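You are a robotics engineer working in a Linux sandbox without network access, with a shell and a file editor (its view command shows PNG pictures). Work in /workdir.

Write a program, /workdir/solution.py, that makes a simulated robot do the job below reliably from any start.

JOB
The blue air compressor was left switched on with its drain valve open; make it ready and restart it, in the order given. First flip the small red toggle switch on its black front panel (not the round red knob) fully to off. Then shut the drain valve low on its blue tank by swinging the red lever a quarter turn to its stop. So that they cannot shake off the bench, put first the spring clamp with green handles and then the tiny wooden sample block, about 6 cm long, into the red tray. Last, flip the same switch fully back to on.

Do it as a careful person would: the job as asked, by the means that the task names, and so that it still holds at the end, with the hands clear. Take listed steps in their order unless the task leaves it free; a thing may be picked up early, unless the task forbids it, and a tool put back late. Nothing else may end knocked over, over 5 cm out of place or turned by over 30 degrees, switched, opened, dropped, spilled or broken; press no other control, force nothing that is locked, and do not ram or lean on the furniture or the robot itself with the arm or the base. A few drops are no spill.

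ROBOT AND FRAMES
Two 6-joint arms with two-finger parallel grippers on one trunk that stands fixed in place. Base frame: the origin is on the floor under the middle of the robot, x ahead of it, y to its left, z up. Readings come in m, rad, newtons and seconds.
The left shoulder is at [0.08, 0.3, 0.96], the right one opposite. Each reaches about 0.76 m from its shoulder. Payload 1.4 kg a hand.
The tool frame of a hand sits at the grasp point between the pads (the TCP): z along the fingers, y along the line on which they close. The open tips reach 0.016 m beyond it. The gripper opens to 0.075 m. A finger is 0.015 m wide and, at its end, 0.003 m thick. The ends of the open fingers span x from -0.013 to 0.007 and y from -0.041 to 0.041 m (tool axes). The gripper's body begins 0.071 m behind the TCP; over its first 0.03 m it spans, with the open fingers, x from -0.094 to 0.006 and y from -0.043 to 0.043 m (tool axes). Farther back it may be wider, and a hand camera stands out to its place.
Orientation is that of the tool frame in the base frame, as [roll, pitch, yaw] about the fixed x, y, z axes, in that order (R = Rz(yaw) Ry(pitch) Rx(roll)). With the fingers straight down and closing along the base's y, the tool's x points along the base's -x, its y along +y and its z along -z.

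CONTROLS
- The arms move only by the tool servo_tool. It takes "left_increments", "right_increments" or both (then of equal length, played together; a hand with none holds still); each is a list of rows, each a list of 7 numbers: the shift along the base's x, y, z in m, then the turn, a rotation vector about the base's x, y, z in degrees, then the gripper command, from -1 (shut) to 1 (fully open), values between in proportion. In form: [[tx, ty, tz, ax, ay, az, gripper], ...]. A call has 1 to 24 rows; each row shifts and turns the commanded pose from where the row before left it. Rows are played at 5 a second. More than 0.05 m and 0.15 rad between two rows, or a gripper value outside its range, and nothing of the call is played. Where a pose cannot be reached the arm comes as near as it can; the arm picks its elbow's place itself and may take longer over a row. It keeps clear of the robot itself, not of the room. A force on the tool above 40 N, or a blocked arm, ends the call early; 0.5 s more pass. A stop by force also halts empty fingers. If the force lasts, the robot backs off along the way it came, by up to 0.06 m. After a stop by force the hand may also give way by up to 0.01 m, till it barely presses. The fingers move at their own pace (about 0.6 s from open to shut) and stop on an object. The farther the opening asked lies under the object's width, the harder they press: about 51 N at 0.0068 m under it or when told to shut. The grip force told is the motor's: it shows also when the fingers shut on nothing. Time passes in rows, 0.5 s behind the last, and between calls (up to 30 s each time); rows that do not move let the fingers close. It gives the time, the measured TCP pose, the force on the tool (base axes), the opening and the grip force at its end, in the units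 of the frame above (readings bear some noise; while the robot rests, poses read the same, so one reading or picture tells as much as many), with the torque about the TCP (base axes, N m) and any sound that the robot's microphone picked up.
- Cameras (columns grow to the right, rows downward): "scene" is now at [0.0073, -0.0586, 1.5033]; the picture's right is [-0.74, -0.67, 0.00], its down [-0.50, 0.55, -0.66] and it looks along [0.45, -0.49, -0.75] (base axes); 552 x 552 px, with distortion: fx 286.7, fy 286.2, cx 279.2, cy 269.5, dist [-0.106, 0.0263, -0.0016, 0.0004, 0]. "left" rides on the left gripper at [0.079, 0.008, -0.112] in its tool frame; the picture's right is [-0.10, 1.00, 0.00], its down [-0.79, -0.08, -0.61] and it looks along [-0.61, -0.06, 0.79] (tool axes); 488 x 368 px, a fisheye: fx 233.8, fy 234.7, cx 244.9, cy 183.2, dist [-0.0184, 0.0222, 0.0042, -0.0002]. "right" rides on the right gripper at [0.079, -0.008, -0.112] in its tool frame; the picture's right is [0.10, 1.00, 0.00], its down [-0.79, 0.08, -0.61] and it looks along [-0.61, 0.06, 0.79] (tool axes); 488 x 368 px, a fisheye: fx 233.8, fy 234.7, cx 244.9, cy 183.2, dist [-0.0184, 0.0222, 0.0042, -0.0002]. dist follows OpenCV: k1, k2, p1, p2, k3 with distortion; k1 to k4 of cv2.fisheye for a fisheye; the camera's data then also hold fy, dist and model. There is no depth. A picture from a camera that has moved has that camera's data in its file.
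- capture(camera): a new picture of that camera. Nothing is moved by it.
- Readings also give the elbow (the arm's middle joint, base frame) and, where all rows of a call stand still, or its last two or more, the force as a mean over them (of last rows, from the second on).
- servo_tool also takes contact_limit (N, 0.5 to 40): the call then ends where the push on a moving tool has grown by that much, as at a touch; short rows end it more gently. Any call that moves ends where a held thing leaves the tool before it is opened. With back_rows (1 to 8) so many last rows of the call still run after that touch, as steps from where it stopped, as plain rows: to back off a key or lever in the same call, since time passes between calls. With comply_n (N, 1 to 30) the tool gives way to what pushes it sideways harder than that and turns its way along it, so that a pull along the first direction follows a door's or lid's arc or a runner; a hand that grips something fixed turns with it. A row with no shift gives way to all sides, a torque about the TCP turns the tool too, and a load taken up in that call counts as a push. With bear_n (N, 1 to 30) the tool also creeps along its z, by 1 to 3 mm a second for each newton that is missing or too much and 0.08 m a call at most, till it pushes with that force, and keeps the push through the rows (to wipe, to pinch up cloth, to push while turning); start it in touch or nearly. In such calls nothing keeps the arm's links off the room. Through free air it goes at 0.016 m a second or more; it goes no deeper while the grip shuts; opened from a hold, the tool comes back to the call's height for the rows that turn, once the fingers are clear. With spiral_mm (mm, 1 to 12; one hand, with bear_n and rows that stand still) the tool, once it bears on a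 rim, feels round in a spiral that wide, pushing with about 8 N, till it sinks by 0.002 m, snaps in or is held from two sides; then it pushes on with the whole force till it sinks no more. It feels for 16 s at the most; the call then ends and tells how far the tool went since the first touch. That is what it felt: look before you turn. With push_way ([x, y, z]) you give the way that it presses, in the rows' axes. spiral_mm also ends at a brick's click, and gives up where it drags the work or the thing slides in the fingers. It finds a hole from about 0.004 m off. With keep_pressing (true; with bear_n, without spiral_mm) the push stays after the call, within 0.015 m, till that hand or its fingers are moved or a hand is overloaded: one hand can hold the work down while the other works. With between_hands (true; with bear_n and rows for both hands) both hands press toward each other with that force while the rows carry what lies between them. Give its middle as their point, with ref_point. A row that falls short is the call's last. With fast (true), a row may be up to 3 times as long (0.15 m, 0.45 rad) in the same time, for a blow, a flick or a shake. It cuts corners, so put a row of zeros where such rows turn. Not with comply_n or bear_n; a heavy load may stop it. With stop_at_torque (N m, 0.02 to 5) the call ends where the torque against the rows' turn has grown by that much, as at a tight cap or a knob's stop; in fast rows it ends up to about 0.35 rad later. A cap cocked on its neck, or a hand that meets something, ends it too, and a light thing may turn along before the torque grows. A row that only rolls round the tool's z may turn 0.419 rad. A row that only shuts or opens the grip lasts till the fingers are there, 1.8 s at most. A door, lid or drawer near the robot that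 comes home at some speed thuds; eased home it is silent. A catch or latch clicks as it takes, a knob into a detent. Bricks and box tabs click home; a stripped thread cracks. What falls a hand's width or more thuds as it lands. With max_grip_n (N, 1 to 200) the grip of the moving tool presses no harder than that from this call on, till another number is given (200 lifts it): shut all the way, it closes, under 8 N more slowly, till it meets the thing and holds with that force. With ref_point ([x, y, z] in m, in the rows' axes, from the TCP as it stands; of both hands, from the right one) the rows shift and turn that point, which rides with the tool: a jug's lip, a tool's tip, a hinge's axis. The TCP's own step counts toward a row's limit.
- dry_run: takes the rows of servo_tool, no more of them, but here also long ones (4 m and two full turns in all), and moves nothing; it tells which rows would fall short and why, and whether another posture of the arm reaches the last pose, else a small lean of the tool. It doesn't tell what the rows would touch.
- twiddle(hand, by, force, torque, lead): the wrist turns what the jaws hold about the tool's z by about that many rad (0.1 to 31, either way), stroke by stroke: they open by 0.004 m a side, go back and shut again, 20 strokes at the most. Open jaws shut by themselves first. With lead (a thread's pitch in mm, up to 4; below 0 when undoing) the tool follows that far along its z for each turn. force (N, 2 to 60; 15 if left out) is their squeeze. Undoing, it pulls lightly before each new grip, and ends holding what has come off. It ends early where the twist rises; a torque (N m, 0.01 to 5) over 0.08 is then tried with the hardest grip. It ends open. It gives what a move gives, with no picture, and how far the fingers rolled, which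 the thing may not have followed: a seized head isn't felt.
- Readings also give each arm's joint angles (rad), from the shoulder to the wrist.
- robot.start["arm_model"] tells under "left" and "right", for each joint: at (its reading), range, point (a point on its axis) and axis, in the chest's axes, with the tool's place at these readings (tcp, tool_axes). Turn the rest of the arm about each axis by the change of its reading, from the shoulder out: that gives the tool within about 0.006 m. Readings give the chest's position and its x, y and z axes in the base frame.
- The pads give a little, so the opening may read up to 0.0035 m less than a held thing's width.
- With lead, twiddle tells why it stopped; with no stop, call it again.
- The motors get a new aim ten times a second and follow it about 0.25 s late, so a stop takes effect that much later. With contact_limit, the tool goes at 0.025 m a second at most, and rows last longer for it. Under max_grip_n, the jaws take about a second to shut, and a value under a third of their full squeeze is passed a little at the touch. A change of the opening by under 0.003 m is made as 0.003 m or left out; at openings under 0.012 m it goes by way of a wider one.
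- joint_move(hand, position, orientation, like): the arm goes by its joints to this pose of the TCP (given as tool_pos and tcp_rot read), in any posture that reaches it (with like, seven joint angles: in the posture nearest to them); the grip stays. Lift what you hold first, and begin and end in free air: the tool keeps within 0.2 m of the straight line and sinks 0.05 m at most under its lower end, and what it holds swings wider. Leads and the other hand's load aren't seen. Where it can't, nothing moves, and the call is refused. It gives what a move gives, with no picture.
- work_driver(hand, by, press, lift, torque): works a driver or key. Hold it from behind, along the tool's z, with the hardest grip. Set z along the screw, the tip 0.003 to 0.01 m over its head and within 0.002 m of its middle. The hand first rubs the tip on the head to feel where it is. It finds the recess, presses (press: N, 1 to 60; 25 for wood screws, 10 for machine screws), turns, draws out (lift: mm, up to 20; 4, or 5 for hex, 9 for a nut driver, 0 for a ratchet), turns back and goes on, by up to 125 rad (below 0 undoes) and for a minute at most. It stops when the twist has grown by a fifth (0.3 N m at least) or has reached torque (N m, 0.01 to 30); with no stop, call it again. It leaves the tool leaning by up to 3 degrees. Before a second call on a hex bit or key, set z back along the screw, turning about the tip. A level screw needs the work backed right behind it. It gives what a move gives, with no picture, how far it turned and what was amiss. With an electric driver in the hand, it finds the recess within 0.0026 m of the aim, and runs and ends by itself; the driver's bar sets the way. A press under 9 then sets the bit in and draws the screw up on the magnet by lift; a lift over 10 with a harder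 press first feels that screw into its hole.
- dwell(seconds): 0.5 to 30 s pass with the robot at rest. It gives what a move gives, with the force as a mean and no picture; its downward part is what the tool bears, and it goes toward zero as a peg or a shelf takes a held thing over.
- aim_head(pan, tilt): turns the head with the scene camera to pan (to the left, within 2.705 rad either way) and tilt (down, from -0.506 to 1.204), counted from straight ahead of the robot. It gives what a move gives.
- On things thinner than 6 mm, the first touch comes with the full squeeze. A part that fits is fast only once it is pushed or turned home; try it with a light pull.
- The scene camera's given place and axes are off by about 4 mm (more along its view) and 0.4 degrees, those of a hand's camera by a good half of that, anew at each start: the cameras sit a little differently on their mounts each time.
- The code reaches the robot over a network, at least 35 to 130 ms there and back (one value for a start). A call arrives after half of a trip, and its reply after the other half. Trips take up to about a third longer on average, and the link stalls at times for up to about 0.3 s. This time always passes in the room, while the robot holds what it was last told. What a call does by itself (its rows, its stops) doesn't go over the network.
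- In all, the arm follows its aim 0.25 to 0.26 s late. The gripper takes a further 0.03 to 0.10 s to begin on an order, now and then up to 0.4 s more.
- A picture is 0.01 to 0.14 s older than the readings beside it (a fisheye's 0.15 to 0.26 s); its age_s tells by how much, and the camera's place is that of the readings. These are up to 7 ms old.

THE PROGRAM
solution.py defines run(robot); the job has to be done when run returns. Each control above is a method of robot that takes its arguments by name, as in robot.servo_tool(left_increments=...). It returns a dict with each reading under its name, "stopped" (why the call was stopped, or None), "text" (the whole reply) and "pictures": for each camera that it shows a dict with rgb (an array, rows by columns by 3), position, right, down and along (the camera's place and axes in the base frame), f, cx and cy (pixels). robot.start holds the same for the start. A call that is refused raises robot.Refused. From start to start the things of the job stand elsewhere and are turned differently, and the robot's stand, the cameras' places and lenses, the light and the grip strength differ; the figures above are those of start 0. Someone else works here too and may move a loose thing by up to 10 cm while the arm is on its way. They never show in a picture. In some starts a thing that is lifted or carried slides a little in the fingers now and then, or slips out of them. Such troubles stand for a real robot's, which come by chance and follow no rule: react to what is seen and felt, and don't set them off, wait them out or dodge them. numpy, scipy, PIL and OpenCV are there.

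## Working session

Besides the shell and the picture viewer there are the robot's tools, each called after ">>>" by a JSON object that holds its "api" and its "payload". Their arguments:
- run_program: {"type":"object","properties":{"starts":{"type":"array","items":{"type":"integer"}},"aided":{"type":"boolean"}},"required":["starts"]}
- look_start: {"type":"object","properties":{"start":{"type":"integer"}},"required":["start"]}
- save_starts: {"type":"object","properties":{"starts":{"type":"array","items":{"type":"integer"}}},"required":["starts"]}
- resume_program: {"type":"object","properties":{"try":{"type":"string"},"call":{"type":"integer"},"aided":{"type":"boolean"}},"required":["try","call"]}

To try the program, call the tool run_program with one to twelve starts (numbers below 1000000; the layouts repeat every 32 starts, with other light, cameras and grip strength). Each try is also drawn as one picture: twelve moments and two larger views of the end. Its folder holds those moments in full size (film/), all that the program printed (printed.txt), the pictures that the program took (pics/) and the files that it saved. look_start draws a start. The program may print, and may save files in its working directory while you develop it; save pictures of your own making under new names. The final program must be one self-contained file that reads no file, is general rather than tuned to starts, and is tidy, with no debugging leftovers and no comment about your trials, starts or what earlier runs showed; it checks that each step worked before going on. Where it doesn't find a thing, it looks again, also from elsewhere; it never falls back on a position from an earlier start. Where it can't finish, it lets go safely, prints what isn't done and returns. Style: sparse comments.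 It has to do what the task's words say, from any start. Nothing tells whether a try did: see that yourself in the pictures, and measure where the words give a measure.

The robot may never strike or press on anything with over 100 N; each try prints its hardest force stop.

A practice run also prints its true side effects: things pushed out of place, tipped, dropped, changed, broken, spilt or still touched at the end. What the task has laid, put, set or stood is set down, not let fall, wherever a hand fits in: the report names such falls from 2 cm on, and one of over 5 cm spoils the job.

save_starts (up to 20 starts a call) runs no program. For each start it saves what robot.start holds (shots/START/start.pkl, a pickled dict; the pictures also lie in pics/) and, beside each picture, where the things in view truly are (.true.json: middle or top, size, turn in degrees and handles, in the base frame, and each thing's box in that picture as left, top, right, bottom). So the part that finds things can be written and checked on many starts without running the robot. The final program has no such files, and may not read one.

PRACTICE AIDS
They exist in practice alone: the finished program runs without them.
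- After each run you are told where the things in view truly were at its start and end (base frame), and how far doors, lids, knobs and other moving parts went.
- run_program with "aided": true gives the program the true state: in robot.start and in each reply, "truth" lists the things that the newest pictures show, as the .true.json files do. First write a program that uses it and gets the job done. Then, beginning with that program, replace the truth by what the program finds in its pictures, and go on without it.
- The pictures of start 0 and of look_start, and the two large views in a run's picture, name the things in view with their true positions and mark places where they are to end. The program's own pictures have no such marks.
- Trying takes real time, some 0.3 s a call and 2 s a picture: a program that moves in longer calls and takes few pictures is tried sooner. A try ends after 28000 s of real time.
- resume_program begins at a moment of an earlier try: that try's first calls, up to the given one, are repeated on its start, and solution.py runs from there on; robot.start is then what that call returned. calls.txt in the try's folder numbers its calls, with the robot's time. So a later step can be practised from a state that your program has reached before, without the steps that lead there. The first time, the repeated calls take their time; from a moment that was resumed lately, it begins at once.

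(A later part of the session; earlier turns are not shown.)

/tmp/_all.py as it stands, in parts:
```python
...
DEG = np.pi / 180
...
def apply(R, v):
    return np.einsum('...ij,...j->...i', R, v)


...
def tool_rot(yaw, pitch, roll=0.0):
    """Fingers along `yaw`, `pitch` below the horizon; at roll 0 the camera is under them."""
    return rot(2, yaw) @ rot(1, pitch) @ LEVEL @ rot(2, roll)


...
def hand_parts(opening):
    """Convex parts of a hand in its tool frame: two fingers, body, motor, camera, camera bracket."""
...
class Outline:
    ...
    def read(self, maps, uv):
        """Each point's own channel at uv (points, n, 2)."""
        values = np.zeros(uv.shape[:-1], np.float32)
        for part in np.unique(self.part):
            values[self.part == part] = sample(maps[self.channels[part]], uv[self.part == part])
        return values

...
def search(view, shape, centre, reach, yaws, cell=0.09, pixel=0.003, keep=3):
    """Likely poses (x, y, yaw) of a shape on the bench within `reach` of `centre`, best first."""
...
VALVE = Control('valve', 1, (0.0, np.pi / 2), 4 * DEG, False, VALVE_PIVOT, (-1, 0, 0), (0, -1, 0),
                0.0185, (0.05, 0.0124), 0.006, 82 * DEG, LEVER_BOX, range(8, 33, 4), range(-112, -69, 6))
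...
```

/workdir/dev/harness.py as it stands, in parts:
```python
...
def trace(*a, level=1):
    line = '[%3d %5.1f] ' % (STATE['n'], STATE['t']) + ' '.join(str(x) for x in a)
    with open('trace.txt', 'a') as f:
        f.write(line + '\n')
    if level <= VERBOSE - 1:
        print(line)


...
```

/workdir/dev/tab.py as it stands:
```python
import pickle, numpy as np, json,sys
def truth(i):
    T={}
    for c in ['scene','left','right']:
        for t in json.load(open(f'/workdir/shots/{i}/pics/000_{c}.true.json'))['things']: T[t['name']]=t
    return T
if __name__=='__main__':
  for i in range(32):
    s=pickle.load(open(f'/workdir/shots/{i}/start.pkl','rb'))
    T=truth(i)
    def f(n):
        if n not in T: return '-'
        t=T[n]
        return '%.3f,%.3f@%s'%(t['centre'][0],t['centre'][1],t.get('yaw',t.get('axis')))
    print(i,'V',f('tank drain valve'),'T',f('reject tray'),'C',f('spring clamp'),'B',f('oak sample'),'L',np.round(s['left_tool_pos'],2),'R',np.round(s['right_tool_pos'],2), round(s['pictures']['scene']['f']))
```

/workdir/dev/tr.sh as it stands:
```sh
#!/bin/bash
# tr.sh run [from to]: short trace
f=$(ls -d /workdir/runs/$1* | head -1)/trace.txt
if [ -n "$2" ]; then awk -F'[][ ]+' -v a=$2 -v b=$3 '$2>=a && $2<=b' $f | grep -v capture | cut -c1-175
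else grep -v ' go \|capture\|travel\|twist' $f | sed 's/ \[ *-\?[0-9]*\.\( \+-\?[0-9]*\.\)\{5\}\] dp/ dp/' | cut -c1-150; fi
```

```bash
cd /workdir && dev/tr.sh 029_start135 20 90
```

```text
[ 20  45.3]   go l 0 [0.3 0.5 0.2] 0.2 deg moved [  1.  13. -32.  18.  -6.   2.] lag [  3.  14. -12.   8.   3.   2.]
[ 21  47.3]   go l 0 [0.5 0.6 0.9] 0.4 deg moved [  12.   67. -106.   37.   10.   -1.] lag [ 5. 12. -7.  6. 11.  3.]
[ 22  48.3]   go l 0 [-0.1  0.7 -3.7] 0.6 deg moved [ 3.  1.  6.  4. 11.  1.] lag [ 3. 10.  7.  0.  8.  3.]
[ 23  49.5] pinched 0.0067 force [-2.1 -0.9  1.4]
[ 24  50.5]   twist -0.016 width 0.0067 lag [ -1.  19.  11. -13.  -2.   7.] [-0.9  0.5  3.7]
[ 25  51.6]   twist -0.023 width 0.0067 lag [ 1. 14. 11. -0.  1.  5.] [1.5 0.9 3.9]
[ 26  52.7]   twist -0.006 width 0.0067 lag [ 3. 13. -7.  1.  5.  6.] [-4.4 -1.4 -0.5]
[ 28  54.5]    ! servo_tool {'heard': 'click'} None
[ 29  55.7]   go l 0 [-0.2 -0.3 -4.3] 0.4 deg moved [ -3.  -9.  39. -23.  -3.  -1.] lag [ -4. -18.   2.  -7.  -2.   3.]
[ 30  57.4] pressed [-3. 31. 19. 95. -2. 15.] [3.4 1.6 2.8]
[ 32  60.6]   go l 0 [ 1.9 -0.5  1.7] 0.3 deg moved [ -30.  -87.  220. -137.  -25.    5.] lag [ -2. -17.  13. -15.  -3.   5.]
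[ 33  62.2]   go l 0 [ 0.2 -0.2  7.1] 0.8 deg moved [ -13. -278.  -44.  578.  -41.  -86.] lag [ -4. -11.  -5.   4.  -6.  -8.]
[ 35  63.4] panel left [-2.  3.  3. 33. -3.  5.] dp [  0.  -1. -11.] angles [-23.9  88.3] true -24.0 90.0 [1.  1.  0.9 1.  0.9 0.5 0.6] [1. 1.]
[ 35  63.4] stroke valve left from 88: cost 4.40 ypr [ -10.    8. -106.] sw 0 lead 74 turn 40 open 0.073 gaps [ 5. 12. 13.]
[ 35  63.4]  travel left 4 cost 0.39 margin 0.010
[ 36  67.7]   go l 0 [ 2.1 -0.5  4.5] 0.6 deg moved [ 156.  240.   83. -214.  333. -280.] lag [  6.  17.  -4. -14.   4.  -2.]
[ 38  68.8] panel left [-3. -2.  2. 43. 11.  4.] dp [  1.  -4. -10.] angles [-24.3  89.1] true -24.0 90.0 [0.8 1.  0.9 1.  1.  0.7 0.6] [1. 1.]
[ 39  70.1]   go l 0 [0.5 1.4 2.3] 0.3 deg moved [   2.   83. -124.   41.  -21.    4.] lag [ 4. 17. -6.  2. -2.  7.]
[ 41  71.3] panel left [-3. -7. -1. 59. 12.  1.] dp [ 1. -4. -9.] angles [-26.1  89.6] true -24.0 90.0 [1.  1.  0.9 0.7 0.9 0.9 0.6] [1. 1.]
[ 42  72.7]   go l 0 [0.  1.1 3. ] 0.5 deg moved [  0.  23. -28.  -6.   0.   9.] lag [ 2. 19. -5. -9. -5.  3.]
[ 43  73.7]   go l 0 [0.7 0.7 4. ] 0.9 deg moved [ -1.  19. -28.  -0.  -1.  -3.] lag [-4. 17. -2. 16. -7. -5.]
[ 44  74.7]   go l 1 [ 0.5 -0.1  4.9] 0.8 deg moved [-2. -6.  3.  5. -4. -2.] lag [ -3. -13.  10.  25.  -6.  -3.]
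[ 45  75.7]   go l 2 [-0.   0.3  3.4] 0.6 deg moved [2. 2. 1. 1. 2. 2.] lag [-4. 19. 11. 33. -7. -3.]
[ 46  76.9]   go l 3 [ 0.3 -0.2  3.2] 0.6 deg moved [-1.  0. -0. -0.  1.  2.] lag [-4. 21. 12. 41. -9. -5.]
[ 47  77.9]   go l 4 [-0.1  0.6  3. ] 0.6 deg moved [ 1.  0.  0.  1. -3. -1.] lag [-4. 22. 12. 49. -8. -7.]
[ 48  80.3]   go l 0 [1.  0.3 5.5] 0.3 deg moved [  -2.   55. -116.   66.   -4.   -2.] lag [-2. 31.  1. 38. -2. -6.]
[ 49  81.3]   go l 0 [0.  1.1 7.8] 1.9 deg moved [  2.  10.   4. -44.   1.  -2.] lag [ 3. 30. 11. 22.  9. -3.]
[ 50  82.4]   go l 1 [ 0.4 -0.2  6.8] 1.9 deg moved [ 1.  0.  0.  0.  9. 12.] lag [ 2. 28. 13. 55.  5. -5.]
[ 50  82.4] BLOCKED
[ 52  85.0]   go l 0 [-1.1 -0.7 -3.6] 1.1 deg moved [ -0. -96. 171. -57.  -0.   0.] lag [  1.  -9.   4. -16.   0.  -1.]
[ 52  85.0] stroke valve left from 90: cost 4.40 ypr [ -10.    8. -106.] sw 0 lead 75 turn 40 open 0.073 gaps [ 5. 13. 13.]
[ 53  86.2]  travel left 2 cost 0.96 margin 0.000
[ 54  87.3]   go l 0 [ 0.3  1.1 -1.1] 0.2 deg moved [  1. -70. 119. -30.  -7.  -9.] lag [ -1. -16.  11.  -7.  -4.  -6.]
[ 56  88.4] panel left [-2. -8. -0. 60. 11.  3.] dp [  1.  -3. -10.] angles [-23.8  89.8] true -24.0 90.0 [0.9 1.  0.9 1.  0.9 0.7 0.6] [1. 1.]
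[ 57  89.8]   go l 0 [0.3 0.6 1.7] 0.8 deg moved [   1.   76. -127.   35.    7.    1.] lag [ -2.  18.  -2.  30.   0. -12.]
[ 59  90.9] panel left [-2. -9. -1. 61. 10.  3.] dp [ 1. -3. -9.] angles [-26.7  90.2] true -24.0 90.0 [1.  1.  0.9 0.7 0.9 0.8 0.6] [1. 1.]
[ 60  92.3]   go l 0 [0.6 0.2 3.7] 0.7 deg moved [ -3.  14. -30.  19.  -9. -10.] lag [-2. 22. -1. 38. -1. -8.]
[ 61  93.3]   go l 0 [ 0.1 -0.1  3.4] 0.8 deg moved [  2.  13. -25.  15.   7.  13.] lag [-3. 25. -1. 43. -1. -5.]
[ 62  94.3]   go l 1 [ 1.2 -0.5  3.5] 0.5 deg moved [-2. -1. -4.  8. -3. -2.] lag [ -1.  29.   3.  40.  -3. -14.]
[ 63  95.3]   go l 2 [-0.8  1.8  5.5] 1.4 deg moved [  4.   5.   5. -28.  -3. -13.] lag [-3. 28. 10. 19.  0. -7.]
[ 64  96.3]   go l 3 [ 0.4 -0.2  4.6] 1.3 deg moved [-2.  1. -1.  1.  4.  9.] lag [-3. 26. 10. 62. -0. -3.]
[ 64  96.3] BLOCKED
[ 66  98.8]   go l 0 [-1.3 -0.  -4. ] 0.7 deg moved [  1. -88. 161. -61.   4.   2.] lag [  0. -14.   4.  -3.   1.   0.]
[ 66  98.8] stroke valve left from 90: cost 4.40 ypr [ -10.    8. -106.] sw 0 lead 75 turn 40 open 0.073 gaps [ 5. 13. 13.]
[ 67 100.0]  travel left 2 cost 0.41 margin 0.005
[ 68 101.2]   go l 0 [ 0.4  0.4 -1.1] 0.7 deg moved [  0. -21.  15.  31.   1.  -7.] lag [  0. -11.  10.  21.   4.  -4.]
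[ 70 102.3] panel left [ -1. -11.  -2.  66.   9.   2.] dp [ 0. -2. -9.] angles [-23.   90.1] true -24.0 90.0 [0.9 1.  0.9 1.  0.9 0.8 0.6] [1. 1.]
[ 71 103.8]   go l 0 [-0.  -0.8  1.4] 0.2 deg moved [  -1.   69. -117.   36.    4.    5.] lag [ 1. 32. -1. 23.  2. -2.]
[ 73 104.9] panel left [ -2. -13.  -3.  70.   7.  -0.] dp [ 1. -2. -8.] angles [-25.5  89.3] true -24.0 90.0 [1.  1.  0.9 0.7 0.9 0.9 0.6] [1. 1.]
[ 74 106.3]   go l 0 [0.8 0.1 3.9] 0.7 deg moved [  0.  26. -36.  -3.  -0.   4.] lag [ 0. 32.  2. 35.  5. -2.]
[ 75 107.3]   go l 0 [-0.  -0.7  4.4] 0.9 deg moved [  2.  11. -22.  10.   6.   5.] lag [ 0. 37. -1. 45.  2. -9.]
[ 76 108.3]   go l 1 [ 0.9 -0.3  4.3] 0.8 deg moved [-2.  4. -4. -0. -5. -4.] lag [  2.  38.   2.  55.   0. -11.]
[ 76 108.3] BLOCKED
[ 78 110.9]   go l 0 [-1.2 -0.3 -4.6] 0.9 deg moved [  1. -90. 161. -55.   2.   1.] lag [ -1. -12.   3. -12.  -3.   0.]
[ 78 110.9] stroke valve left from 89: cost 4.40 ypr [ -10.    8. -106.] sw 0 lead 75 turn 40 open 0.073 gaps [ 5. 13. 13.]
[ 79 112.1]  travel left 2 cost 0.41 margin 0.005
[ 80 113.3]   go l 0 [0.3 0.3 0.8] 0.2 deg moved [ -1. -11.  20.  -9.  -0.  -5.] lag [ -2. -13.   8.   1.  -4.  -4.]
[ 82 114.4] panel left [-2. -8. -1. 60.  8.  2.] dp [  0.  -3. -10.] angles [-24.3  89.2] true -24.0 90.0 [1.  1.  0.9 1.  0.9 0.7 0.6] [1. 1.]
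[ 83 115.9]   go l 0 [0.7 0.2 0.9] 0.7 deg moved [  -0.   71. -124.   46.   -2.    2.] lag [-3. 27.  3. 50. -6. -8.]
[ 85 117.0] panel left [ -1. -10.  -2.  62.   8.   1.] dp [ 1. -2. -8.] angles [-27.2  90.2] true -24.0 90.0 [1.  1.  0.9 0.7 0.9 0.8 0.6] [1. 1.]
[ 86 118.4]   go l 0 [0.5 0.4 2.8] 0.5 deg moved [ -2.  12. -29.  24.  -8.  -2.] lag [-0. 32.  4. 57.  1. -9.]
[ 86 118.4] BLOCKED
[ 88 120.9]   go l 0 [-0.3 -0.2 -3.9] 0.9 deg moved [ -2. -90. 155. -49.  -2.  -0.] lag [  0. -12.   6. -14.   1.  -1.]
[ 88 120.9] stroke valve left from 90: cost 4.40 ypr [ -10.    8. -106.] sw 0 lead 75 turn 40 open 0.073 gaps [ 5. 13. 13.]
[ 89 122.1]  travel left 2 cost 0.41 margin 0.005
[ 90 123.2]   go l 0 [ 0.1  0.3 -0.9] 0.5 deg moved [  1.  12.  -1. -25.   5.   1.] lag [-2. 22. -1. 10.  2. -9.]
```

```bash
cd /workdir && dev/tr.sh 029_start139 | head -60; echo; grep -n -B8 -A6 "STOPPED" runs/029_start154/trace.txt | cut -c1-190 | head -40
```

```text
[ 10  19.3] spot tray [0.98 0.   0.   0.  ] off -2 -5 -0
[ 10  19.3] spot timber [0.73 0.7  0.   0.  ] off -1 -3 1
[ 10  19.3] spot timber [0. 0. 0. 0.] 
[ 10  19.3] spot clamp [0.87 0.   0.   0.  ] off -4 -7 1
[ 10  19.3] spot block [1.   1.   0.54 0.  ] off -1 -5 -1
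[ 10  19.3] stroke switch left from 24: cost 1.02 ypr [  0.   2. -90.] sw 0 lead 22 turn 17 open 0.037 gaps [ 2. 32. 64.]
[ 14  40.1] panel left dp [-4. -0. 28.] angles [33.  88.2] true 23.9 90.0 [1.  1.  1.  1.  1.  0.5 0.7] [1. 1.]
[ 17  42.7] panel left dp [-2. -3. 26.] angles [29.4 89.1] true 23.9 90.0 [1.  1.  0.9 1.  0.  0.7 0.7] [1. 1.]
[ 22  49.1] pinched 0.0068 force [-4.1  0.5  1.1]
[ 27  53.7]    ! servo_tool {'heard': 'click'} None
[ 29  56.8]    ! servo_tool {'stopped in row 5 (left hand)': 'the arm was blocked (hand on something outside); the commanded pose is now the measured 
[ 29  56.8] STOPPED stopped in row 5 (left hand): the arm was blocked (hand on something outside); the commanded pose is now the measured one
[ 29  56.8] pressed [0. 0. 0. 0. 0. 0.] [ 1.3 -0.8 -1.1]
[ 35  63.4] panel left dp [-1. -1. 25.] angles [-24.7  89.2] true -24.0 90.0 [1.  1.  0.9 1.  1.  0.7 0.7] [1. 1.]
[ 35  63.4] stroke valve left from 89: cost 4.40 ypr [ -10.    8. -106.] sw 0 lead 75 turn 40 open 0.073 gaps [ 5. 12. 13.]
[ 38  68.3] panel left dp [ 1. -3. 24.] angles [-24.2  89.6] true -24.0 90.0 [0.9 1.  0.9 0.9 1.  0.7 0.7] [1. 1.]
[ 41  70.7] panel left dp [ 2. -2. 24.] angles [-27.   89.7] true -24.0 90.0 [1.  1.  0.9 0.6 0.9 0.9 0.6] [1. 1.]
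[ 47  78.1] BLOCKED
[ 49  81.1] stroke valve left from 90: cost 4.40 ypr [ -10.    8. -106.] sw 0 lead 75 turn 40 open 0.073 gaps [ 5. 13. 13.]
[ 53  84.4] panel left dp [ 2. -3. 25.] angles [-24.   89.2] true -24.0 90.0 [1.  1.  0.9 0.9 1.  0.7 0.7] [1. 1.]
[ 56  86.8] panel left dp [ 2. -3. 24.] angles [-27.   89.6] true -24.0 90.0 [1.  1.  0.9 0.6 0.9 0.8 0.6] [1. 1.]
[ 61  93.2] BLOCKED
[ 63  96.1] stroke valve left from 90: cost 4.40 ypr [ -10.    8. -106.] sw 0 lead 75 turn 40 open 0.073 gaps [ 5. 12. 13.]
[ 67  99.4] panel left dp [ 3. -3. 24.] angles [-23.8  89.4] true -24.0 90.0 [1.  1.  0.9 0.9 1.  0.7 0.7] [1. 1.]
[ 70 101.8] panel left dp [ 3. -3. 25.] angles [-26.5  89.7] true -24.0 90.0 [1.  1.  0.9 0.6 0.9 0.9 0.6] [1. 1.]
[ 75 107.0] BLOCKED
[ 77 109.7] stroke valve left from 90: cost 4.40 ypr [ -10.    8. -106.] sw 0 lead 75 turn 40 open 0.073 gaps [ 5. 12. 13.]
[ 81 113.2] panel left dp [ 3. -1. 24.] angles [-25.   89.3] true -24.0 90.0 [0.9 1.  0.9 0.9 1.  0.7 0.7] [1. 1.]
[ 84 115.5] panel left dp [ 3. -0. 24.] angles [-27.4  90. ] true -24.0 90.0 [1.  1.  0.9 0.6 0.9 0.8 0.7] [1. 1.]
[ 88 121.0] BLOCKED
[ 90 124.0] stroke valve left from 90: cost 4.40 ypr [ -10.    8. -106.] sw 0 lead 75 turn 40 open 0.073 gaps [ 5. 12. 13.]
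[ 94 127.3] panel left dp [ 3. -2. 24.] angles [-24.4  90.4] true -24.0 90.0 [1.  1.  0.9 0.9 1.  0.7 0.7] [1. 1.]
[ 97 129.7] panel left dp [ 3. -2. 24.] angles [-27.2  89.8] true -24.0 90.0 [1.  1.  0.9 0.6 0.9 0.9 0.6] [1. 1.]
[103 136.9] BLOCKED
[105 139.6] stroke valve left from 90: cost 4.40 ypr [ -10.    8. -106.] sw 0 lead 75 turn 40 open 0.073 gaps [ 5. 12. 13.]
[109 143.1] panel left dp [ 4. -2. 24.] angles [-25.3  89.9] true -24.0 90.0 [1.  1.  0.9 0.9 1.  0.8 0.7] [1. 1.]
[112 145.5] panel left dp [ 3. -2. 25.] angles [-27.   89.7] true -24.0 90.0 [1.  1.  1.  0.6 0.9 0.8 0.6] [1. 1.]
[115 148.7] BLOCKED
[117 151.5] stroke valve left from 90: cost 4.40 ypr [ -10.    8. -106.] sw 0 lead 75 turn 40 open 0.073 gaps [ 5. 12. 13.]
[121 154.8] panel left dp [ 4. -2. 24.] angles [-25.3  89.9] true -24.0 90.0 [0.9 1.  0.9 0.9 1.  0.7 0.7] [1. 1.]
[124 157.4] panel left dp [ 3. -2. 25.] angles [-26.4  89.5] true -24.0 90.0 [1.  1.  0.9 0.6 0.9 0.8 0.6] [1. 1.]
[127 160.6] BLOCKED
[129 163.6] stroke valve left from 89: cost 4.40 ypr [ -10.    8. -106.] sw 0 lead 75 turn 40 open 0.073 gaps [ 5. 12. 13.]
[133 166.9] panel left dp [ 4. -2. 24.] angles [-24.8  89.5] true -24.0 90.0 [1.  1.  0.9 0.9 1.  0.7 0.7] [1. 1.]
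[136 169.5] panel left dp [ 4. -2. 25.] angles [-27.  90.] true -24.0 90.0 [1.  1.  0.9 0.6 0.9 0.8 0.6] [1. 1.]
[138 171.8] BLOCKED
[140 174.8] stroke valve left from 90: cost 4.40 ypr [ -10.    8. -106.] sw 0 lead 75 turn 40 open 0.073 gaps [ 5. 12. 13.]
[144 178.2] panel left dp [ 4. -1. 24.] angles [-25.1  89.5] true -24.0 90.0 [1.  1.  0.9 0.9 1.  0.7 0.7] [1. 1.]
[147 180.8] panel left dp [ 3. -2. 25.] angles [-26.7  89.7] true -24.0 90.0 [1.  1.  0.9 0.6 0.9 0.8 0.7] [1. 1.]
[150 185.2] BLOCKED
[152 188.2] stroke valve left from 90: cost 4.40 ypr [ -10.    8. -106.] sw 0 lead 75 turn 40 open 0.073 gaps [ 5. 12. 13.]
[156 191.6] panel left dp [ 4. -2. 24.] angles [-24.7  89.6] true -24.0 90.0 [1.  1.  0.9 0.9 1.  0.7 0.7] [1. 1.]
[159 194.2] panel left dp [ 4. -2. 25.] angles [-27.   89.5] true -24.0 90.0 [1.  1.  0.9 0.6 0.9 0.8 0.6] [1. 1.]
[161 196.5] BLOCKED
[163 199.5] stroke valve left from 90: cost 4.40 ypr [ -10.    8. -106.] sw 0 lead 75 turn 40 open 0.073 gaps [ 5. 12. 13.]
[167 202.8] panel left dp [ 4. -1. 23.] angles [-25.2  89.7] true -24.0 90.0 [0.9 1.  0.9 0.9 1.  0.7 0.7] [1. 1.]
[170 205.4] panel left dp [ 4. -0. 25.] angles [-26.3  89.6] true -24.0 90.0 [1.  1.  0.9 0.6 0.9 0.9 0.6] [1. 1.]
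[173 209.9] BLOCKED
[175 212.9] stroke valve left from 90: cost 4.40 ypr [ -10.    8. -106.] sw 0 lead 75 turn 40 open 0.073 gaps [ 5. 12. 13.]
[179 216.4] panel left dp [ 4. -0. 24.] angles [-24.1  89.5] true -24.0 90.0 [0.9 1.  0.9 0.9 1.  0.7 0.7] [1. 1.]

100-[100 132.7]    ! capture {'taken': ''} None
101-[100 132.7] panel left [ 0. -2.  2. 59. 15. 32.] dp [ -4.  -2. -15.] angles [-27.8  50.4] true -24.0 52.7 [1.  1.  1.  0.6 0.8 0.9 0.5] [1. 1.]
102-[101 133.9]   go l 0 [ 0.9 -0.4  1.7] 0.6 deg moved [  1.  28. -38.   3. -16.   0.] lag [-1. 13. -5. 14. -8. -3.]
103-[102 134.9]   go l 0 [ 0.   0.7 -5.6] 0.8 deg moved [  1.  20. -24.  27.  -3.  -4.] lag [-2.  9. -8.  9. -7.  0.]
104-[103 135.8]   go l 1 [ 0.2  0.1 -2.5] 0.6 deg moved [-2. -5. -1.  1. -6.  3.] lag [ -0. -20.  -7.  -6.  -0.   4.]
105-[104 138.6]   go l 0 [-0.1 -0.3 -0.7] 0.2 deg moved [   2.   73. -123.   41.    7.    3.] lag [ 0. 11. -8. 10.  7.  1.]
106-[105 139.6]   go l 0 [-0.2 -0.2 -1.1] 0.3 deg moved [ 1. -1. -1.  6.  4. -5.] lag [ 0. 10. -8.  7.  4.  1.]
107-[106 140.9]    ! servo_tool {'stopped in row 1 (left hand)': 'the force on the tool passed its limit at 40 N (the readings are from after the stop); the commanded pose is now the measure
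108:[106 140.9] STOPPED stopped in row 1 (left hand): the force on the tool passed its limit at 40 N (the readings are from after the stop); the commanded pose is now the measured one
109-[106 140.9] pinched 0.0148 force [-0.1 -0.8 -0.1]
110-[107 141.8]   twist 0.055 width 0.0148 lag [ -8. -14. -19.  33. -22.  53.] [-7.   2.6  0.4]
111-[108 142.8]   twist 0.056 width 0.0148 lag [ -9. -10. -21.  30. -23.  53.] [-9.7  2.5  0.1]
112-[109 143.8]   twist 0.115 width 0.0152 lag [-14.  -8. -26.  35. -37. 110.] [-13.2   4.9  -1.2]
113-[110 144.8]   twist 0.155 width 0.0163 lag [-16.  -4. -31.  35. -38. 150.] [-14.1   5.2   0.3]
114-[113 148.9]   go l 0 [-0.1  0.4 -0.2] 0.3 deg moved [ -11. -172.  258.  -80.  -14.   -4.] lag [ -3. -17.   8. -11.  -5.   1.]
```

```bash
cd /workdir && cat dev/parts/40_room.py && cat dev/lib.py | head -60
```

```text
# Clearance: a hand is a cloud of points, a thing on the bench a few boxes (x, y, z ranges in its own frame).

PADDLE_BOX = ((-0.025, 0.0), (-0.097, -0.083), (0.164, 0.192))
LEVER_BOX = ((-0.012, 0.03), (-0.105, -0.05), (0.04, 0.096))
BOXES = {
    'compressor': [((0.0, 0.15), (-0.128, 0.128), (0.152, 0.37)), ((-0.012, 0.0), (-0.082, 0.082), (0.22, 0.262)),
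                   ((-0.022, 0.0), (-0.02, 0.02), (0.158, 0.198)), ((-0.03, 0.0), (0.08, 0.12), (0.15, 0.2)),
                   ((0.015, 0.145), (-0.172, 0.172), (0.0, 0.16)), ((0.006, 0.15), (-0.132, -0.104), (0.0, 0.028)),
                   PADDLE_BOX, LEVER_BOX],
    'tray': [((-0.124, 0.124), sorted((s * 0.081, s * 0.089)), (0.0, TRAY_TOP)) for s in (-1, 1)] +
            [(sorted((s * 0.115, s * 0.124)), (-0.089, 0.089), (0.0, TRAY_TOP)) for s in (-1, 1)],
    'timber': [((-0.08, 0.08), (-0.019, 0.019), (0.0, 0.089))],
    'clamp': [((-0.02, 0.062), (-0.024, 0.024), (0.0, 0.02)), ((-0.055, -0.02), (-0.034, 0.034), (0.0, 0.02)),
              ((-0.087, -0.055), (-0.044, 0.044), (0.0, 0.02))],
    'block': [((-0.03, 0.03), (-0.015, 0.015), (0.0, 0.019))]}
# Unknown things are taken to be low where the work is done, and tall to either side of it.
CLUTTER = 0.06
BOXES['compressor'] += [((-0.6, 0.2), sorted((s * 0.43, s * 1.2)), (0.0, 0.16)) for s in (-1, 1)]
LINK_RADIUS = 0.05
HOVER = 0.1


def lattice(corners, step=0.025):
    """Points over the faces of the box around these corners."""
    low, high = corners.min(0), corners.max(0)
    points = box(*(np.linspace(a, b, int((b - a) / step) + 2) for a, b in zip(low, high)))
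    return points[(np.isclose(points, low) | np.isclose(points, high)).any(1)]


def pieces(x, y, z, step=0.04):
    """A box cut up so that a fisheye hardly bends the edges of a piece."""
    xs, ys = (np.linspace(a, b, int((b - a) / step) + 2) for a, b in (x, y))
    return [box(xs[i:i + 2], ys[j:j + 2], z) for i in range(len(xs) - 1) for j in range(len(ys) - 1)]


def hand_points(opening):
    """The points of the fingers, and those of the rest of the hand."""
    finger, _, *rest = hand_parts(opening)
    stations = finger.reshape(4, 4, 3)
    rings = np.vstack([np.linspace(a, b, 4, endpoint=False) for a, b in zip(stations[:2], stations[1:])])
    finger = np.vstack([rings.reshape(-1, 3), (rings[:, 1] + rings[:, 3]) / 2])
    return np.vstack([finger, finger * [1, -1, 1]]), np.vstack([lattice(part) for part in rest])


def box_distances(points, name, pose, without=()):
    """For each box of a thing: its ranges, and how far the points lie outside it."""
    x, y, z = np.moveaxis(((points - [*pose[:2], BENCH]) @ rot(2, pose[2])).astype(np.float32), -1, 0)
    for ranges in BOXES[name]:
        if ranges not in without:
            dx, dy, dz = (np.maximum(low - v, v - high) for v, (low, high) in zip((x, y, z), ranges))
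            outside = np.sqrt(np.maximum(dx, 0) ** 2 + np.maximum(dy, 0) ** 2 + np.maximum(dz, 0) ** 2)
            yield ranges, outside + np.minimum(np.maximum(np.maximum(dx, dy), dz), 0)


def distance(points, poses, without=()):
    """From each point to the nearest box of the things at these poses."""
    nearest = np.full(points.shape[:-1], 1.0, np.float32)
    for name, pose in poses.items():
        if name not in without:
            for _, outside in box_distances(points, name, pose, without):
                nearest = np.minimum(nearest, outside)
    return nearest


def clearance(points, shape):
    """About how far the nearest of these points lies outside a shape."""
    faces = [ConvexHull(corners).equations for _, corners in shape if np.ptp(corners[:, 2])]
    return min((points @ planes[:, :3].T + planes[:, 3]).max(1).min() for planes in faces)


def carried(points, p, R):
    return p[..., None, :] + points @ np.swapaxes(R, -1, -2)


def short(value, wanted):
    """By what share a value falls short of what is wanted, squared."""
    return np.maximum(1 - value / wanted, 0) ** 2
import glob,sys,os,pickle,json,time
_src=''.join(open(f).read() for f in sorted(glob.glob('/workdir/dev/parts/*.py')))
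open('/tmp/_all.py','w').write(_src)
exec(compile(_src,'/tmp/_all.py','exec'))
np.set_printoptions(precision=3,suppress=True,linewidth=170)
sys.path.insert(0,'/workdir/dev')
from tab import truth
def start(i): return pickle.load(open(f'/workdir/shots/{i}/start.pkl','rb'))
def loadpic(path):
    pic=json.load(open(path+'.json')); pic['rgb']=cv2.imread(path+'.png')[:,:,::-1].copy(); return pic
def trace(*a,level=1):
    if level<=VERB: print(*a)
VERB=1
def true_poses(T):
    if isinstance(T,list): T={t['name']:t for t in T}
    o={}
    if 'tank drain valve' in T:
        v=T['tank drain valve']; yaw=np.arctan2(-v['axis'][1],-v['axis'][0]); o['compressor']=np.r_[np.array(v['pivot'][:2])+rot(2,yaw)[:2,:2]@[0.005,0.06],yaw]
    for k,n in (('tray','reject tray'),('block','oak sample'),('timber','newel block')):
        if n in T: o[k]=np.r_[T[n]['centre'][:2],T[n]['yaw']*DEG]
    if 'spring clamp' in T:
        t=T['spring clamp']; y=t['yaw']*DEG; o['clamp']=np.r_[np.array(t['centre'][:2])-rot(2,y)[:2,:2]@[-0.0129,0.0218],y]
    return o
def draw(view,shapes,sc=2,hid=True):
    im=view.rgb[:,:,::-1].copy()
    if hid: im[view.hidden>0]=(im[view.hidden>0]*0.7+[50,0,50]).astype(np.uint8)
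    im=cv2.resize(im,None,fx=sc,fy=sc,interpolation=cv2.INTER_CUBIC)
    for sh in shapes:
        o=Outline(view,sh,3); uv,n=o.drawn(sh,view.project)
        for p in uv:
            if np.abs(p).max()<2000: cv2.circle(im,tuple(((p+.5)*sc*16-8).astype(int)),10,(0,255,255),-1,cv2.LINE_AA,4)
    return im
def tile(ims,cols,path):
    H=max(i.shape[0] for i in ims); W=max(i.shape[1] for i in ims); M=np.zeros(((len(ims)+cols-1)//cols*H,cols*W,3),np.uint8)
    for k,i in enumerate(ims): M[k//cols*H:k//cols*H+i.shape[0],k%cols*W:k%cols*W+i.shape[1]]=i
    cv2.imwrite(path,M)

TRUE={}
def versus(name,pose):
    if name not in TRUE or pose is None: return ''
    d=pose-TRUE[name]; return 'off %.0f %.0f %.0f'%(d[0]*1000,d[1]*1000,wrap(d[2],2*np.pi if name=='clamp' else np.pi)/DEG)
def snap(*a): pass
def now(n): return None
```

```bash
cd /workdir && cat > /tmp/v.py <<'EOF'
import re,glob,collections
S=collections.defaultdict(list)
for f in sorted(glob.glob('/workdir/runs/02[3-9]_*/trace.txt')):
    L=open(f).read().split('\n'); cur=None
    seen=set()
    for l in L:
        if 'stroke valve' in l:
            m=re.search(r'valve (\w+) from (\S+): .*ypr \[(.*?)\].*gaps \[(.*?)\]',l); cur=[f.split('/')[-2],m[1][0],m[2],tuple(int(float(x)) for x in m[3].split()),[int(float(x)) for x in m[4].split()],None]; last=None
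        elif cur and ' go ' in l: last=l
        elif cur and ('BLOCKED' in l or 'pinched' in l or 'STOPPED' in l):
            m=re.search(r'\[(\s*-?[\d.]+\s+-?[\d.]+\s+-?[\d.]+\s*)\] \S+ deg.*lag \[(.*?)\]',last)
            lag=[float(x) for x in m[2].split()]
            k=(cur[0],cur[3])
            if k not in seen: S[cur[3]].append('%s%s:%s z%+.0f L%d'%(cur[0][9:],cur[1],'B' if 'BLOCK' in l else 'S' if 'STOP' in l else 'ok',float(m[1].split()[2]),lag[1]+lag[2]+lag[3])+(' g%s'%cur[4] if not S[cur[3]] else ''))
            seen.add(k); cur=None
for k,v in sorted(S.items(),key=lambda kv:-len(kv[1]))[:22]: print(k,len(v),', '.join(v[:26]))
EOF
python /tmp/v.py
```

```text
(-10, 12, -100) 18 18l:ok z-0 L11 g[3, 13, 23], 2l:ok z-1 L-19, 26l:ok z+0 L-4, 37l:ok z-0 L-2, 61l:ok z+1 L14, 37l:ok z+1 L11, 38l:ok z-1 L14, 58l:ok z-2 L-29, 128r:ok z-3 L4, 129l:ok z+1 L17, 133l:ok z-1 L-3, 134l:ok z-3 L28, 138r:ok z+0 L9, 139l:ok z+2 L-1, 140l:ok z+0 L15, 145l:ok z-1 L11, 154l:S z-1 L9, 157l:ok z-1 L12
(-10, 8, -106) 14 2l:ok z+1 L20 g[5, 13, 14], 26l:ok z+1 L24, 45l:ok z+2 L15, 45l:ok z+1 L26, 56l:B z+6 L88, 58l:ok z+2 L16, 42r:ok z+3 L53, 56l:B z+6 L110, 128r:ok z+4 L63, 135l:B z+7 L96, 138r:ok z+1 L30, 139l:B z+7 L100, 148l:ok z+4 L51, 154l:B z+5 L96
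(0, 12, -100) 12 21r:ok z+0 L3 g[4, 15, 28], 38l:ok z-1 L-4, 61l:ok z-0 L8, 41r:ok z-1 L5, 55r:ok z+1 L11, 56r:B z-56 L18, 59r:ok z+1 L-12, 38l:ok z+1 L18, 87r:ok z+0 L16, 105r:ok z-1 L8, 109r:ok z+2 L-11, 157l:ok z+3 L-3
(-10, 12, -94) 10 38l:ok z+0 L15 g[3, 16, 33], 61l:ok z-1 L11, 38l:S z-2 L0, 56l:ok z-0 L5, 38l:ok z+1 L15, 77l:ok z-4 L8, 87l:ok z+1 L13, 42r:ok z+0 L14, 56l:ok z-1 L18, 148l:ok z-0 L17
(-10, 8, -100) 8 45l:ok z+1 L-1 g[5, 19, 20], 55l:ok z-0 L18, 56l:ok z-2 L-19, 45l:ok z+4 L14, 56l:ok z-1 L10, 87l:ok z+1 L17, 56l:ok z-1 L-4, 87l:ok z+0 L9
(-5, 12, -100) 6 21l:ok z-0 L11 g[3, 14, 25], 109r:ok z+1 L11, 56l:ok z+4 L25, 87l:ok z-2 L-22, 129l:ok z+0 L13, 134l:B z+10 L116
(-10, 12, -106) 5 18l:ok z-1 L9 g[3, 16, 20], 52l:ok z-1 L16, 133l:ok z-0 L15, 140l:ok z-1 L9, 145l:ok z+0 L12
(-15, 12, -100) 5 37l:ok z-0 L-6 g[2, 15, 24], 52l:ok z+1 L15, 37l:ok z-0 L12, 42r:ok z-1 L10, 87l:B z+4 L101
(-20, 8, -100) 4 48r:ok z+0 L15 g[3, 13, 22], 62l:ok z+0 L15, 126l:ok z-2 L-6, 62l:ok z-3 L31
(-5, 12, -106) 3 55r:B z-4 L145 g[4, 14, 20], 77r:ok z-2 L24, 139l:ok z+2 L7
(-5, 8, -100) 3 56l:ok z-2 L11 g[6, 21, 22], 56l:ok z+1 L20, 87l:S z-1 L-20
(-15, 8, -100) 2 41l:ok z+1 L30 g[4, 15, 18], 105l:ok z+4 L-6
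(-25, 8, -88) 2 48r:ok z-2 L-10 g[6, 11, 16], 112r:ok z+1 L16
(-25, 12, -88) 2 48l:ok z-0 L14 g[4, 17, 27], 62l:ok z-1 L12
(-5, 12, -112) 2 42r:ok z+2 L20 g[3, 13, 12], 77r:ok z+0 L19
(-25, 8, -94) 2 62l:ok z+0 L17 g[4, 6, 27], 62l:ok z+1 L12
(-5, 12, -94) 1 45r:ok z-1 L20 g[5, 6, 21]
(0, 12, -106) 1 56r:S z+0 L-20 g[4, 11, 20]
(0, 12, -88) 1 59r:ok z+0 L10 g[4, 14, 37]
(0, 12, -82) 1 59r:ok z-1 L17 g[5, 12, 35]
(-25, 8, -100) 1 112r:ok z+4 L-23 g[3, 10, 20]
(-10, 16, -88) 1 133l:ok z-1 L11 g[3, 12, 29]
```

```bash
cd /workdir && grep -n -A22 "^def hand_parts" dev/parts/20_shapes.py; cat dev/t10.py | head -40
```

```text
128:def hand_parts(opening):
129-    """Convex parts of a hand in its tool frame: two fingers, body, motor, camera, camera bracket."""
130-    stations = ((0.016, -0.010, 0.003), (-0.005, -0.022, 0.006), (-0.055, -0.08, 0.022), (-0.085, -0.08, 0.022))
131-    finger = np.vstack([box((back, 0.007), (opening / 2, opening / 2 + thick), (z,)) for z, back, thick in stations])
132-    return [finger, finger * [1, -1, 1], box((-0.094, 0.006), (-0.045, 0.045), (-0.1, -0.071)),
133-            box((-0.072, -0.016), (-0.028, 0.028), (-0.18, -0.1)), box((0.074, 0.102), (-0.018, 0.018), (-0.138, -0.11)),
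134-            box((-0.016, 0.074), (-0.008, 0.008), (-0.13, -0.12))]
from lib import *
from t7 import world
import lib
def setup(i):
    w=world(i); w.edge=-0.435; w.centre=placed(np.array([-0.26,-0.03,0]),w.poses['compressor'])[:2]
    for a in w.arms: a.read=w.rest(a)
    w.poses.setdefault('timber',np.r_[placed(np.array([-0.213,0.23,0]),w.poses['compressor'])[:2],w.poses['compressor'][2]-0.175])
    w.poses.setdefault('block',np.r_[placed(np.array([-0.33,-0.2,0]),w.poses['compressor'])[:2],0.3])
    w.forms={'clamp':CLAMP,'block':FORMS['block'][0],'tray':TRAY,'timber':TIMBER}
    return w
if __name__=='__main__':
  import lib; lib.VERB=len(sys.argv)>2; ims=[]
  for i in eval(sys.argv[1]):
    w=setup(i); t0=time.time(); out=''
    im=np.full((250,250,3),255,np.uint8); c=w.centre
    def px(P): return (np.stack([125-(P[:,1]-c[1]+0.05)*400,125-(P[:,0]-c[0])*400],-1)).astype(np.int32)
    def dr(sh,pose,col):
        for _,C in at_pose(sh,pose): cv2.polylines(im,[cv2.convexHull(px(C))],True,col)
    for n in w.forms: dr(w.forms[n].shape,w.poses[n],(0,0,255) if n=='tray' else (150,150,150))
    for n in ('clamp','block'):
      for k in range(3):
        try: way,relay=plan_carry(w,n,k<1)
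        except Trouble as e: out+=str(e); break
        out+=' | %s %s pick %.1f lean %.0f/%.0f w%.0f'%(n[0],way.arm.side[0],way.pick(w)[0],way.lean/DEG,way.tilt/DEG,way.grip.width*1000)
        if relay is None:
            ps,cs=way.landings(w,*tray_places(w,way.thing)); w.poses[n]=p=ps[cs.argmin()]
            g=footprints(w,way.thing,[p[:2]],15*DEG); j=np.abs(wrap(g[0][:,2]-p[2])).argmin()
            q=way.arm.solve(*way.hold().at(p))[0]; gp=np.min(way.arm.gaps(way.arm.raised(q[None],np.array([0,.025,.06,.1])),way.hold().opening,w.poses,[n]),-1)
            out+=' gap %.0f f %.0f r %.0f'%(g[1][j]*1000,gp[0]*1000,gp[1]*1000)
        else: w.poses[n]=relay; out+=' RELAY'
        dr(way.thing.shape,w.poses[n],(0,150,0) if relay is None else (255,0,0))
        if relay is None: break
    out+=' look %.2f'%min(a.lookout(w.poses['tray'][:2],w.poses)[0] for a in w.arms)
    print(i,out,'%.1fs'%(time.time()-t0)); cv2.putText(im,str(i),(3,14),0,0.5,(0,0,0)); ims.append(im)
  tile(ims,8,'/tmp/m%d.png'%i)
```

```bash
cd /workdir && ls runs/029_start135 runs/029_start135/film | head -70 | tr '\n' ' '
```

```text
runs/029_start135: calls.txt film film.png fit_012_block.jpg fit_012_clamp.jpg fit_012_timber.jpg fit_012_tray.jpg fit_015_panel.jpg fit_018_panel.jpg fit_035_panel.jpg fit_038_panel.jpg fit_041_panel.jpg fit_056_panel.jpg fit_059_panel.jpg fit_070_panel.jpg fit_073_panel.jpg fit_082_panel.jpg fit_085_panel.jpg fit_092_panel.jpg fit_095_panel.jpg fit_104_panel.jpg fit_107_panel.jpg fit_115_panel.jpg fit_118_panel.jpg fit_125_panel.jpg fit_128_panel.jpg fit_135_panel.jpg fit_138_panel.jpg fit_147_panel.jpg fit_150_panel.jpg fit_158_panel.jpg fit_161_panel.jpg fit_168_panel.jpg fit_171_panel.jpg fit_178_panel.jpg fit_181_panel.jpg fit_189_panel.jpg fit_192_panel.jpg fit_205_block.jpg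 fit_205_clamp.jpg fit_205_tray.jpg fit_209_panel.jpg fit_213_panel.jpg fit_222_panel.jpg fit_226_panel.jpg fit_234_panel.jpg fit_238_panel.jpg fit_247_panel.jpg fit_251_panel.jpg fit_259_panel.jpg fit_262_panel.jpg fit_269_panel.jpg fit_272_panel.jpg fit_280_panel.jpg fit_283_panel.jpg fit_290_panel.jpg fit_293_panel.jpg fit_301_panel.jpg fit_304_panel.jpg fit_311_panel.jpg fit_314_panel.jpg fit_321_panel.jpg fit_324_panel.jpg fit_332_panel.jpg fit_335_panel.jpg fit_342_panel.jpg fit_345_panel.jpg fit_352_panel.jpg fit_355_panel.jpg 
```

```bash
cd /workdir/dev && cat > /tmp/h.py <<'EOF'
import sys; sys.path.insert(0,'/workdir/dev')
from lib import *
c=VALVE
for ypr,ang in (((-10,8,-106),90),((-10,8,-100),90),((-10,12,-106),90),((-10,12,-106),55),((-10,12,-100),55),((-5,12,-112),55),((-10,12,-100),90),((-15,12,-100),55),((-5,12,-100),55),((0,12,-100),90),((-10,12,-94),15)):
    R=tool_rot(*np.array(ypr)*DEG); along=Rotation.from_rotvec(ang*DEG*np.array(c.axis)).apply(c.points)
    p=c.pivot+c.radius*along-R@[-0.002,0,c.pad]
    parts=hand_parts(0.073)
    out=[]
    for k,part in enumerate(parts):
        P=p+part@R.T; j=P[:,2].argmin(); out.append('%d:%.0f'%(k,P[j,2]*1000))
    f=min((p+parts[k]@R.T for k in (0,1)),key=lambda P:P[:,2].min())
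    print(ypr,ang,out,'stations',np.round(f.reshape(4,4,3)[:,:,2].min(1)*1000), 'low at',np.round(f[f[:,2].argmin()]*1000))
EOF
python /tmp/h.py; ls ../runs/029_start135/film
```

```text
(-10, 8, -106) 90 ['0:2', '1:92', '2:13', '3:39', '4:90', '5:77'] stations [29. 26.  2.  6.] low at [-68.  10.   2.]
(-10, 8, -100) 90 ['0:9', '1:101', '2:22', '3:46', '4:82', '5:78'] stations [29. 27.  9. 13.] low at [-65.  18.   9.]
(-10, 12, -106) 90 ['0:7', '1:96', '2:19', '3:47', '4:98', '5:85'] stations [29. 27.  7. 13.] low at [-72.  11.   7.]
(-10, 12, -106) 55 ['0:4', '1:93', '2:16', '3:44', '4:95', '5:82'] stations [26. 24.  4. 10.] low at [-72.   1.   4.]
(-10, 12, -100) 55 ['0:10', '1:99', '2:24', '3:50', '4:87', '5:83'] stations [26. 25. 10. 16.] low at [-69.   8.  10.]
(-5, 12, -112) 55 ['0:-2', '1:84', '2:9', '3:38', '4:103', '5:81'] stations [26. 24. -2.  4.] low at [-80. -14.  -2.]
(-10, 12, -100) 90 ['0:14', '1:102', '2:28', '3:54', '4:90', '5:87'] stations [29. 28. 14. 20.] low at [-69.  19.  14.]
(-15, 12, -100) 55 ['0:10', '1:99', '2:24', '3:50', '4:87', '5:83'] stations [26. 25. 10. 16.] low at [-62.  13.  10.]
(-5, 12, -100) 55 ['0:10', '1:99', '2:24', '3:50', '4:87', '5:83'] stations [26. 25. 10. 16.] low at [-76.   2.  10.]
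(0, 12, -100) 90 ['0:14', '1:102', '2:28', '3:54', '4:90', '5:87'] stations [29. 28. 14. 20.] low at [-82.   7.  14.]
(-10, 12, -94) 15 ['0:7', '1:90', '2:23', '3:47', '4:69', '5:74'] stations [16. 16.  7. 13.] low at [-67.   7.   7.]
00_0s.png
01_23s.png
02_62s.png
03_86s.png
04_111s.png
05_138s.png
06_191s.png
07_238s.png
08_272s.png
09_337s.png
10_429s.png
11_495s.png
```

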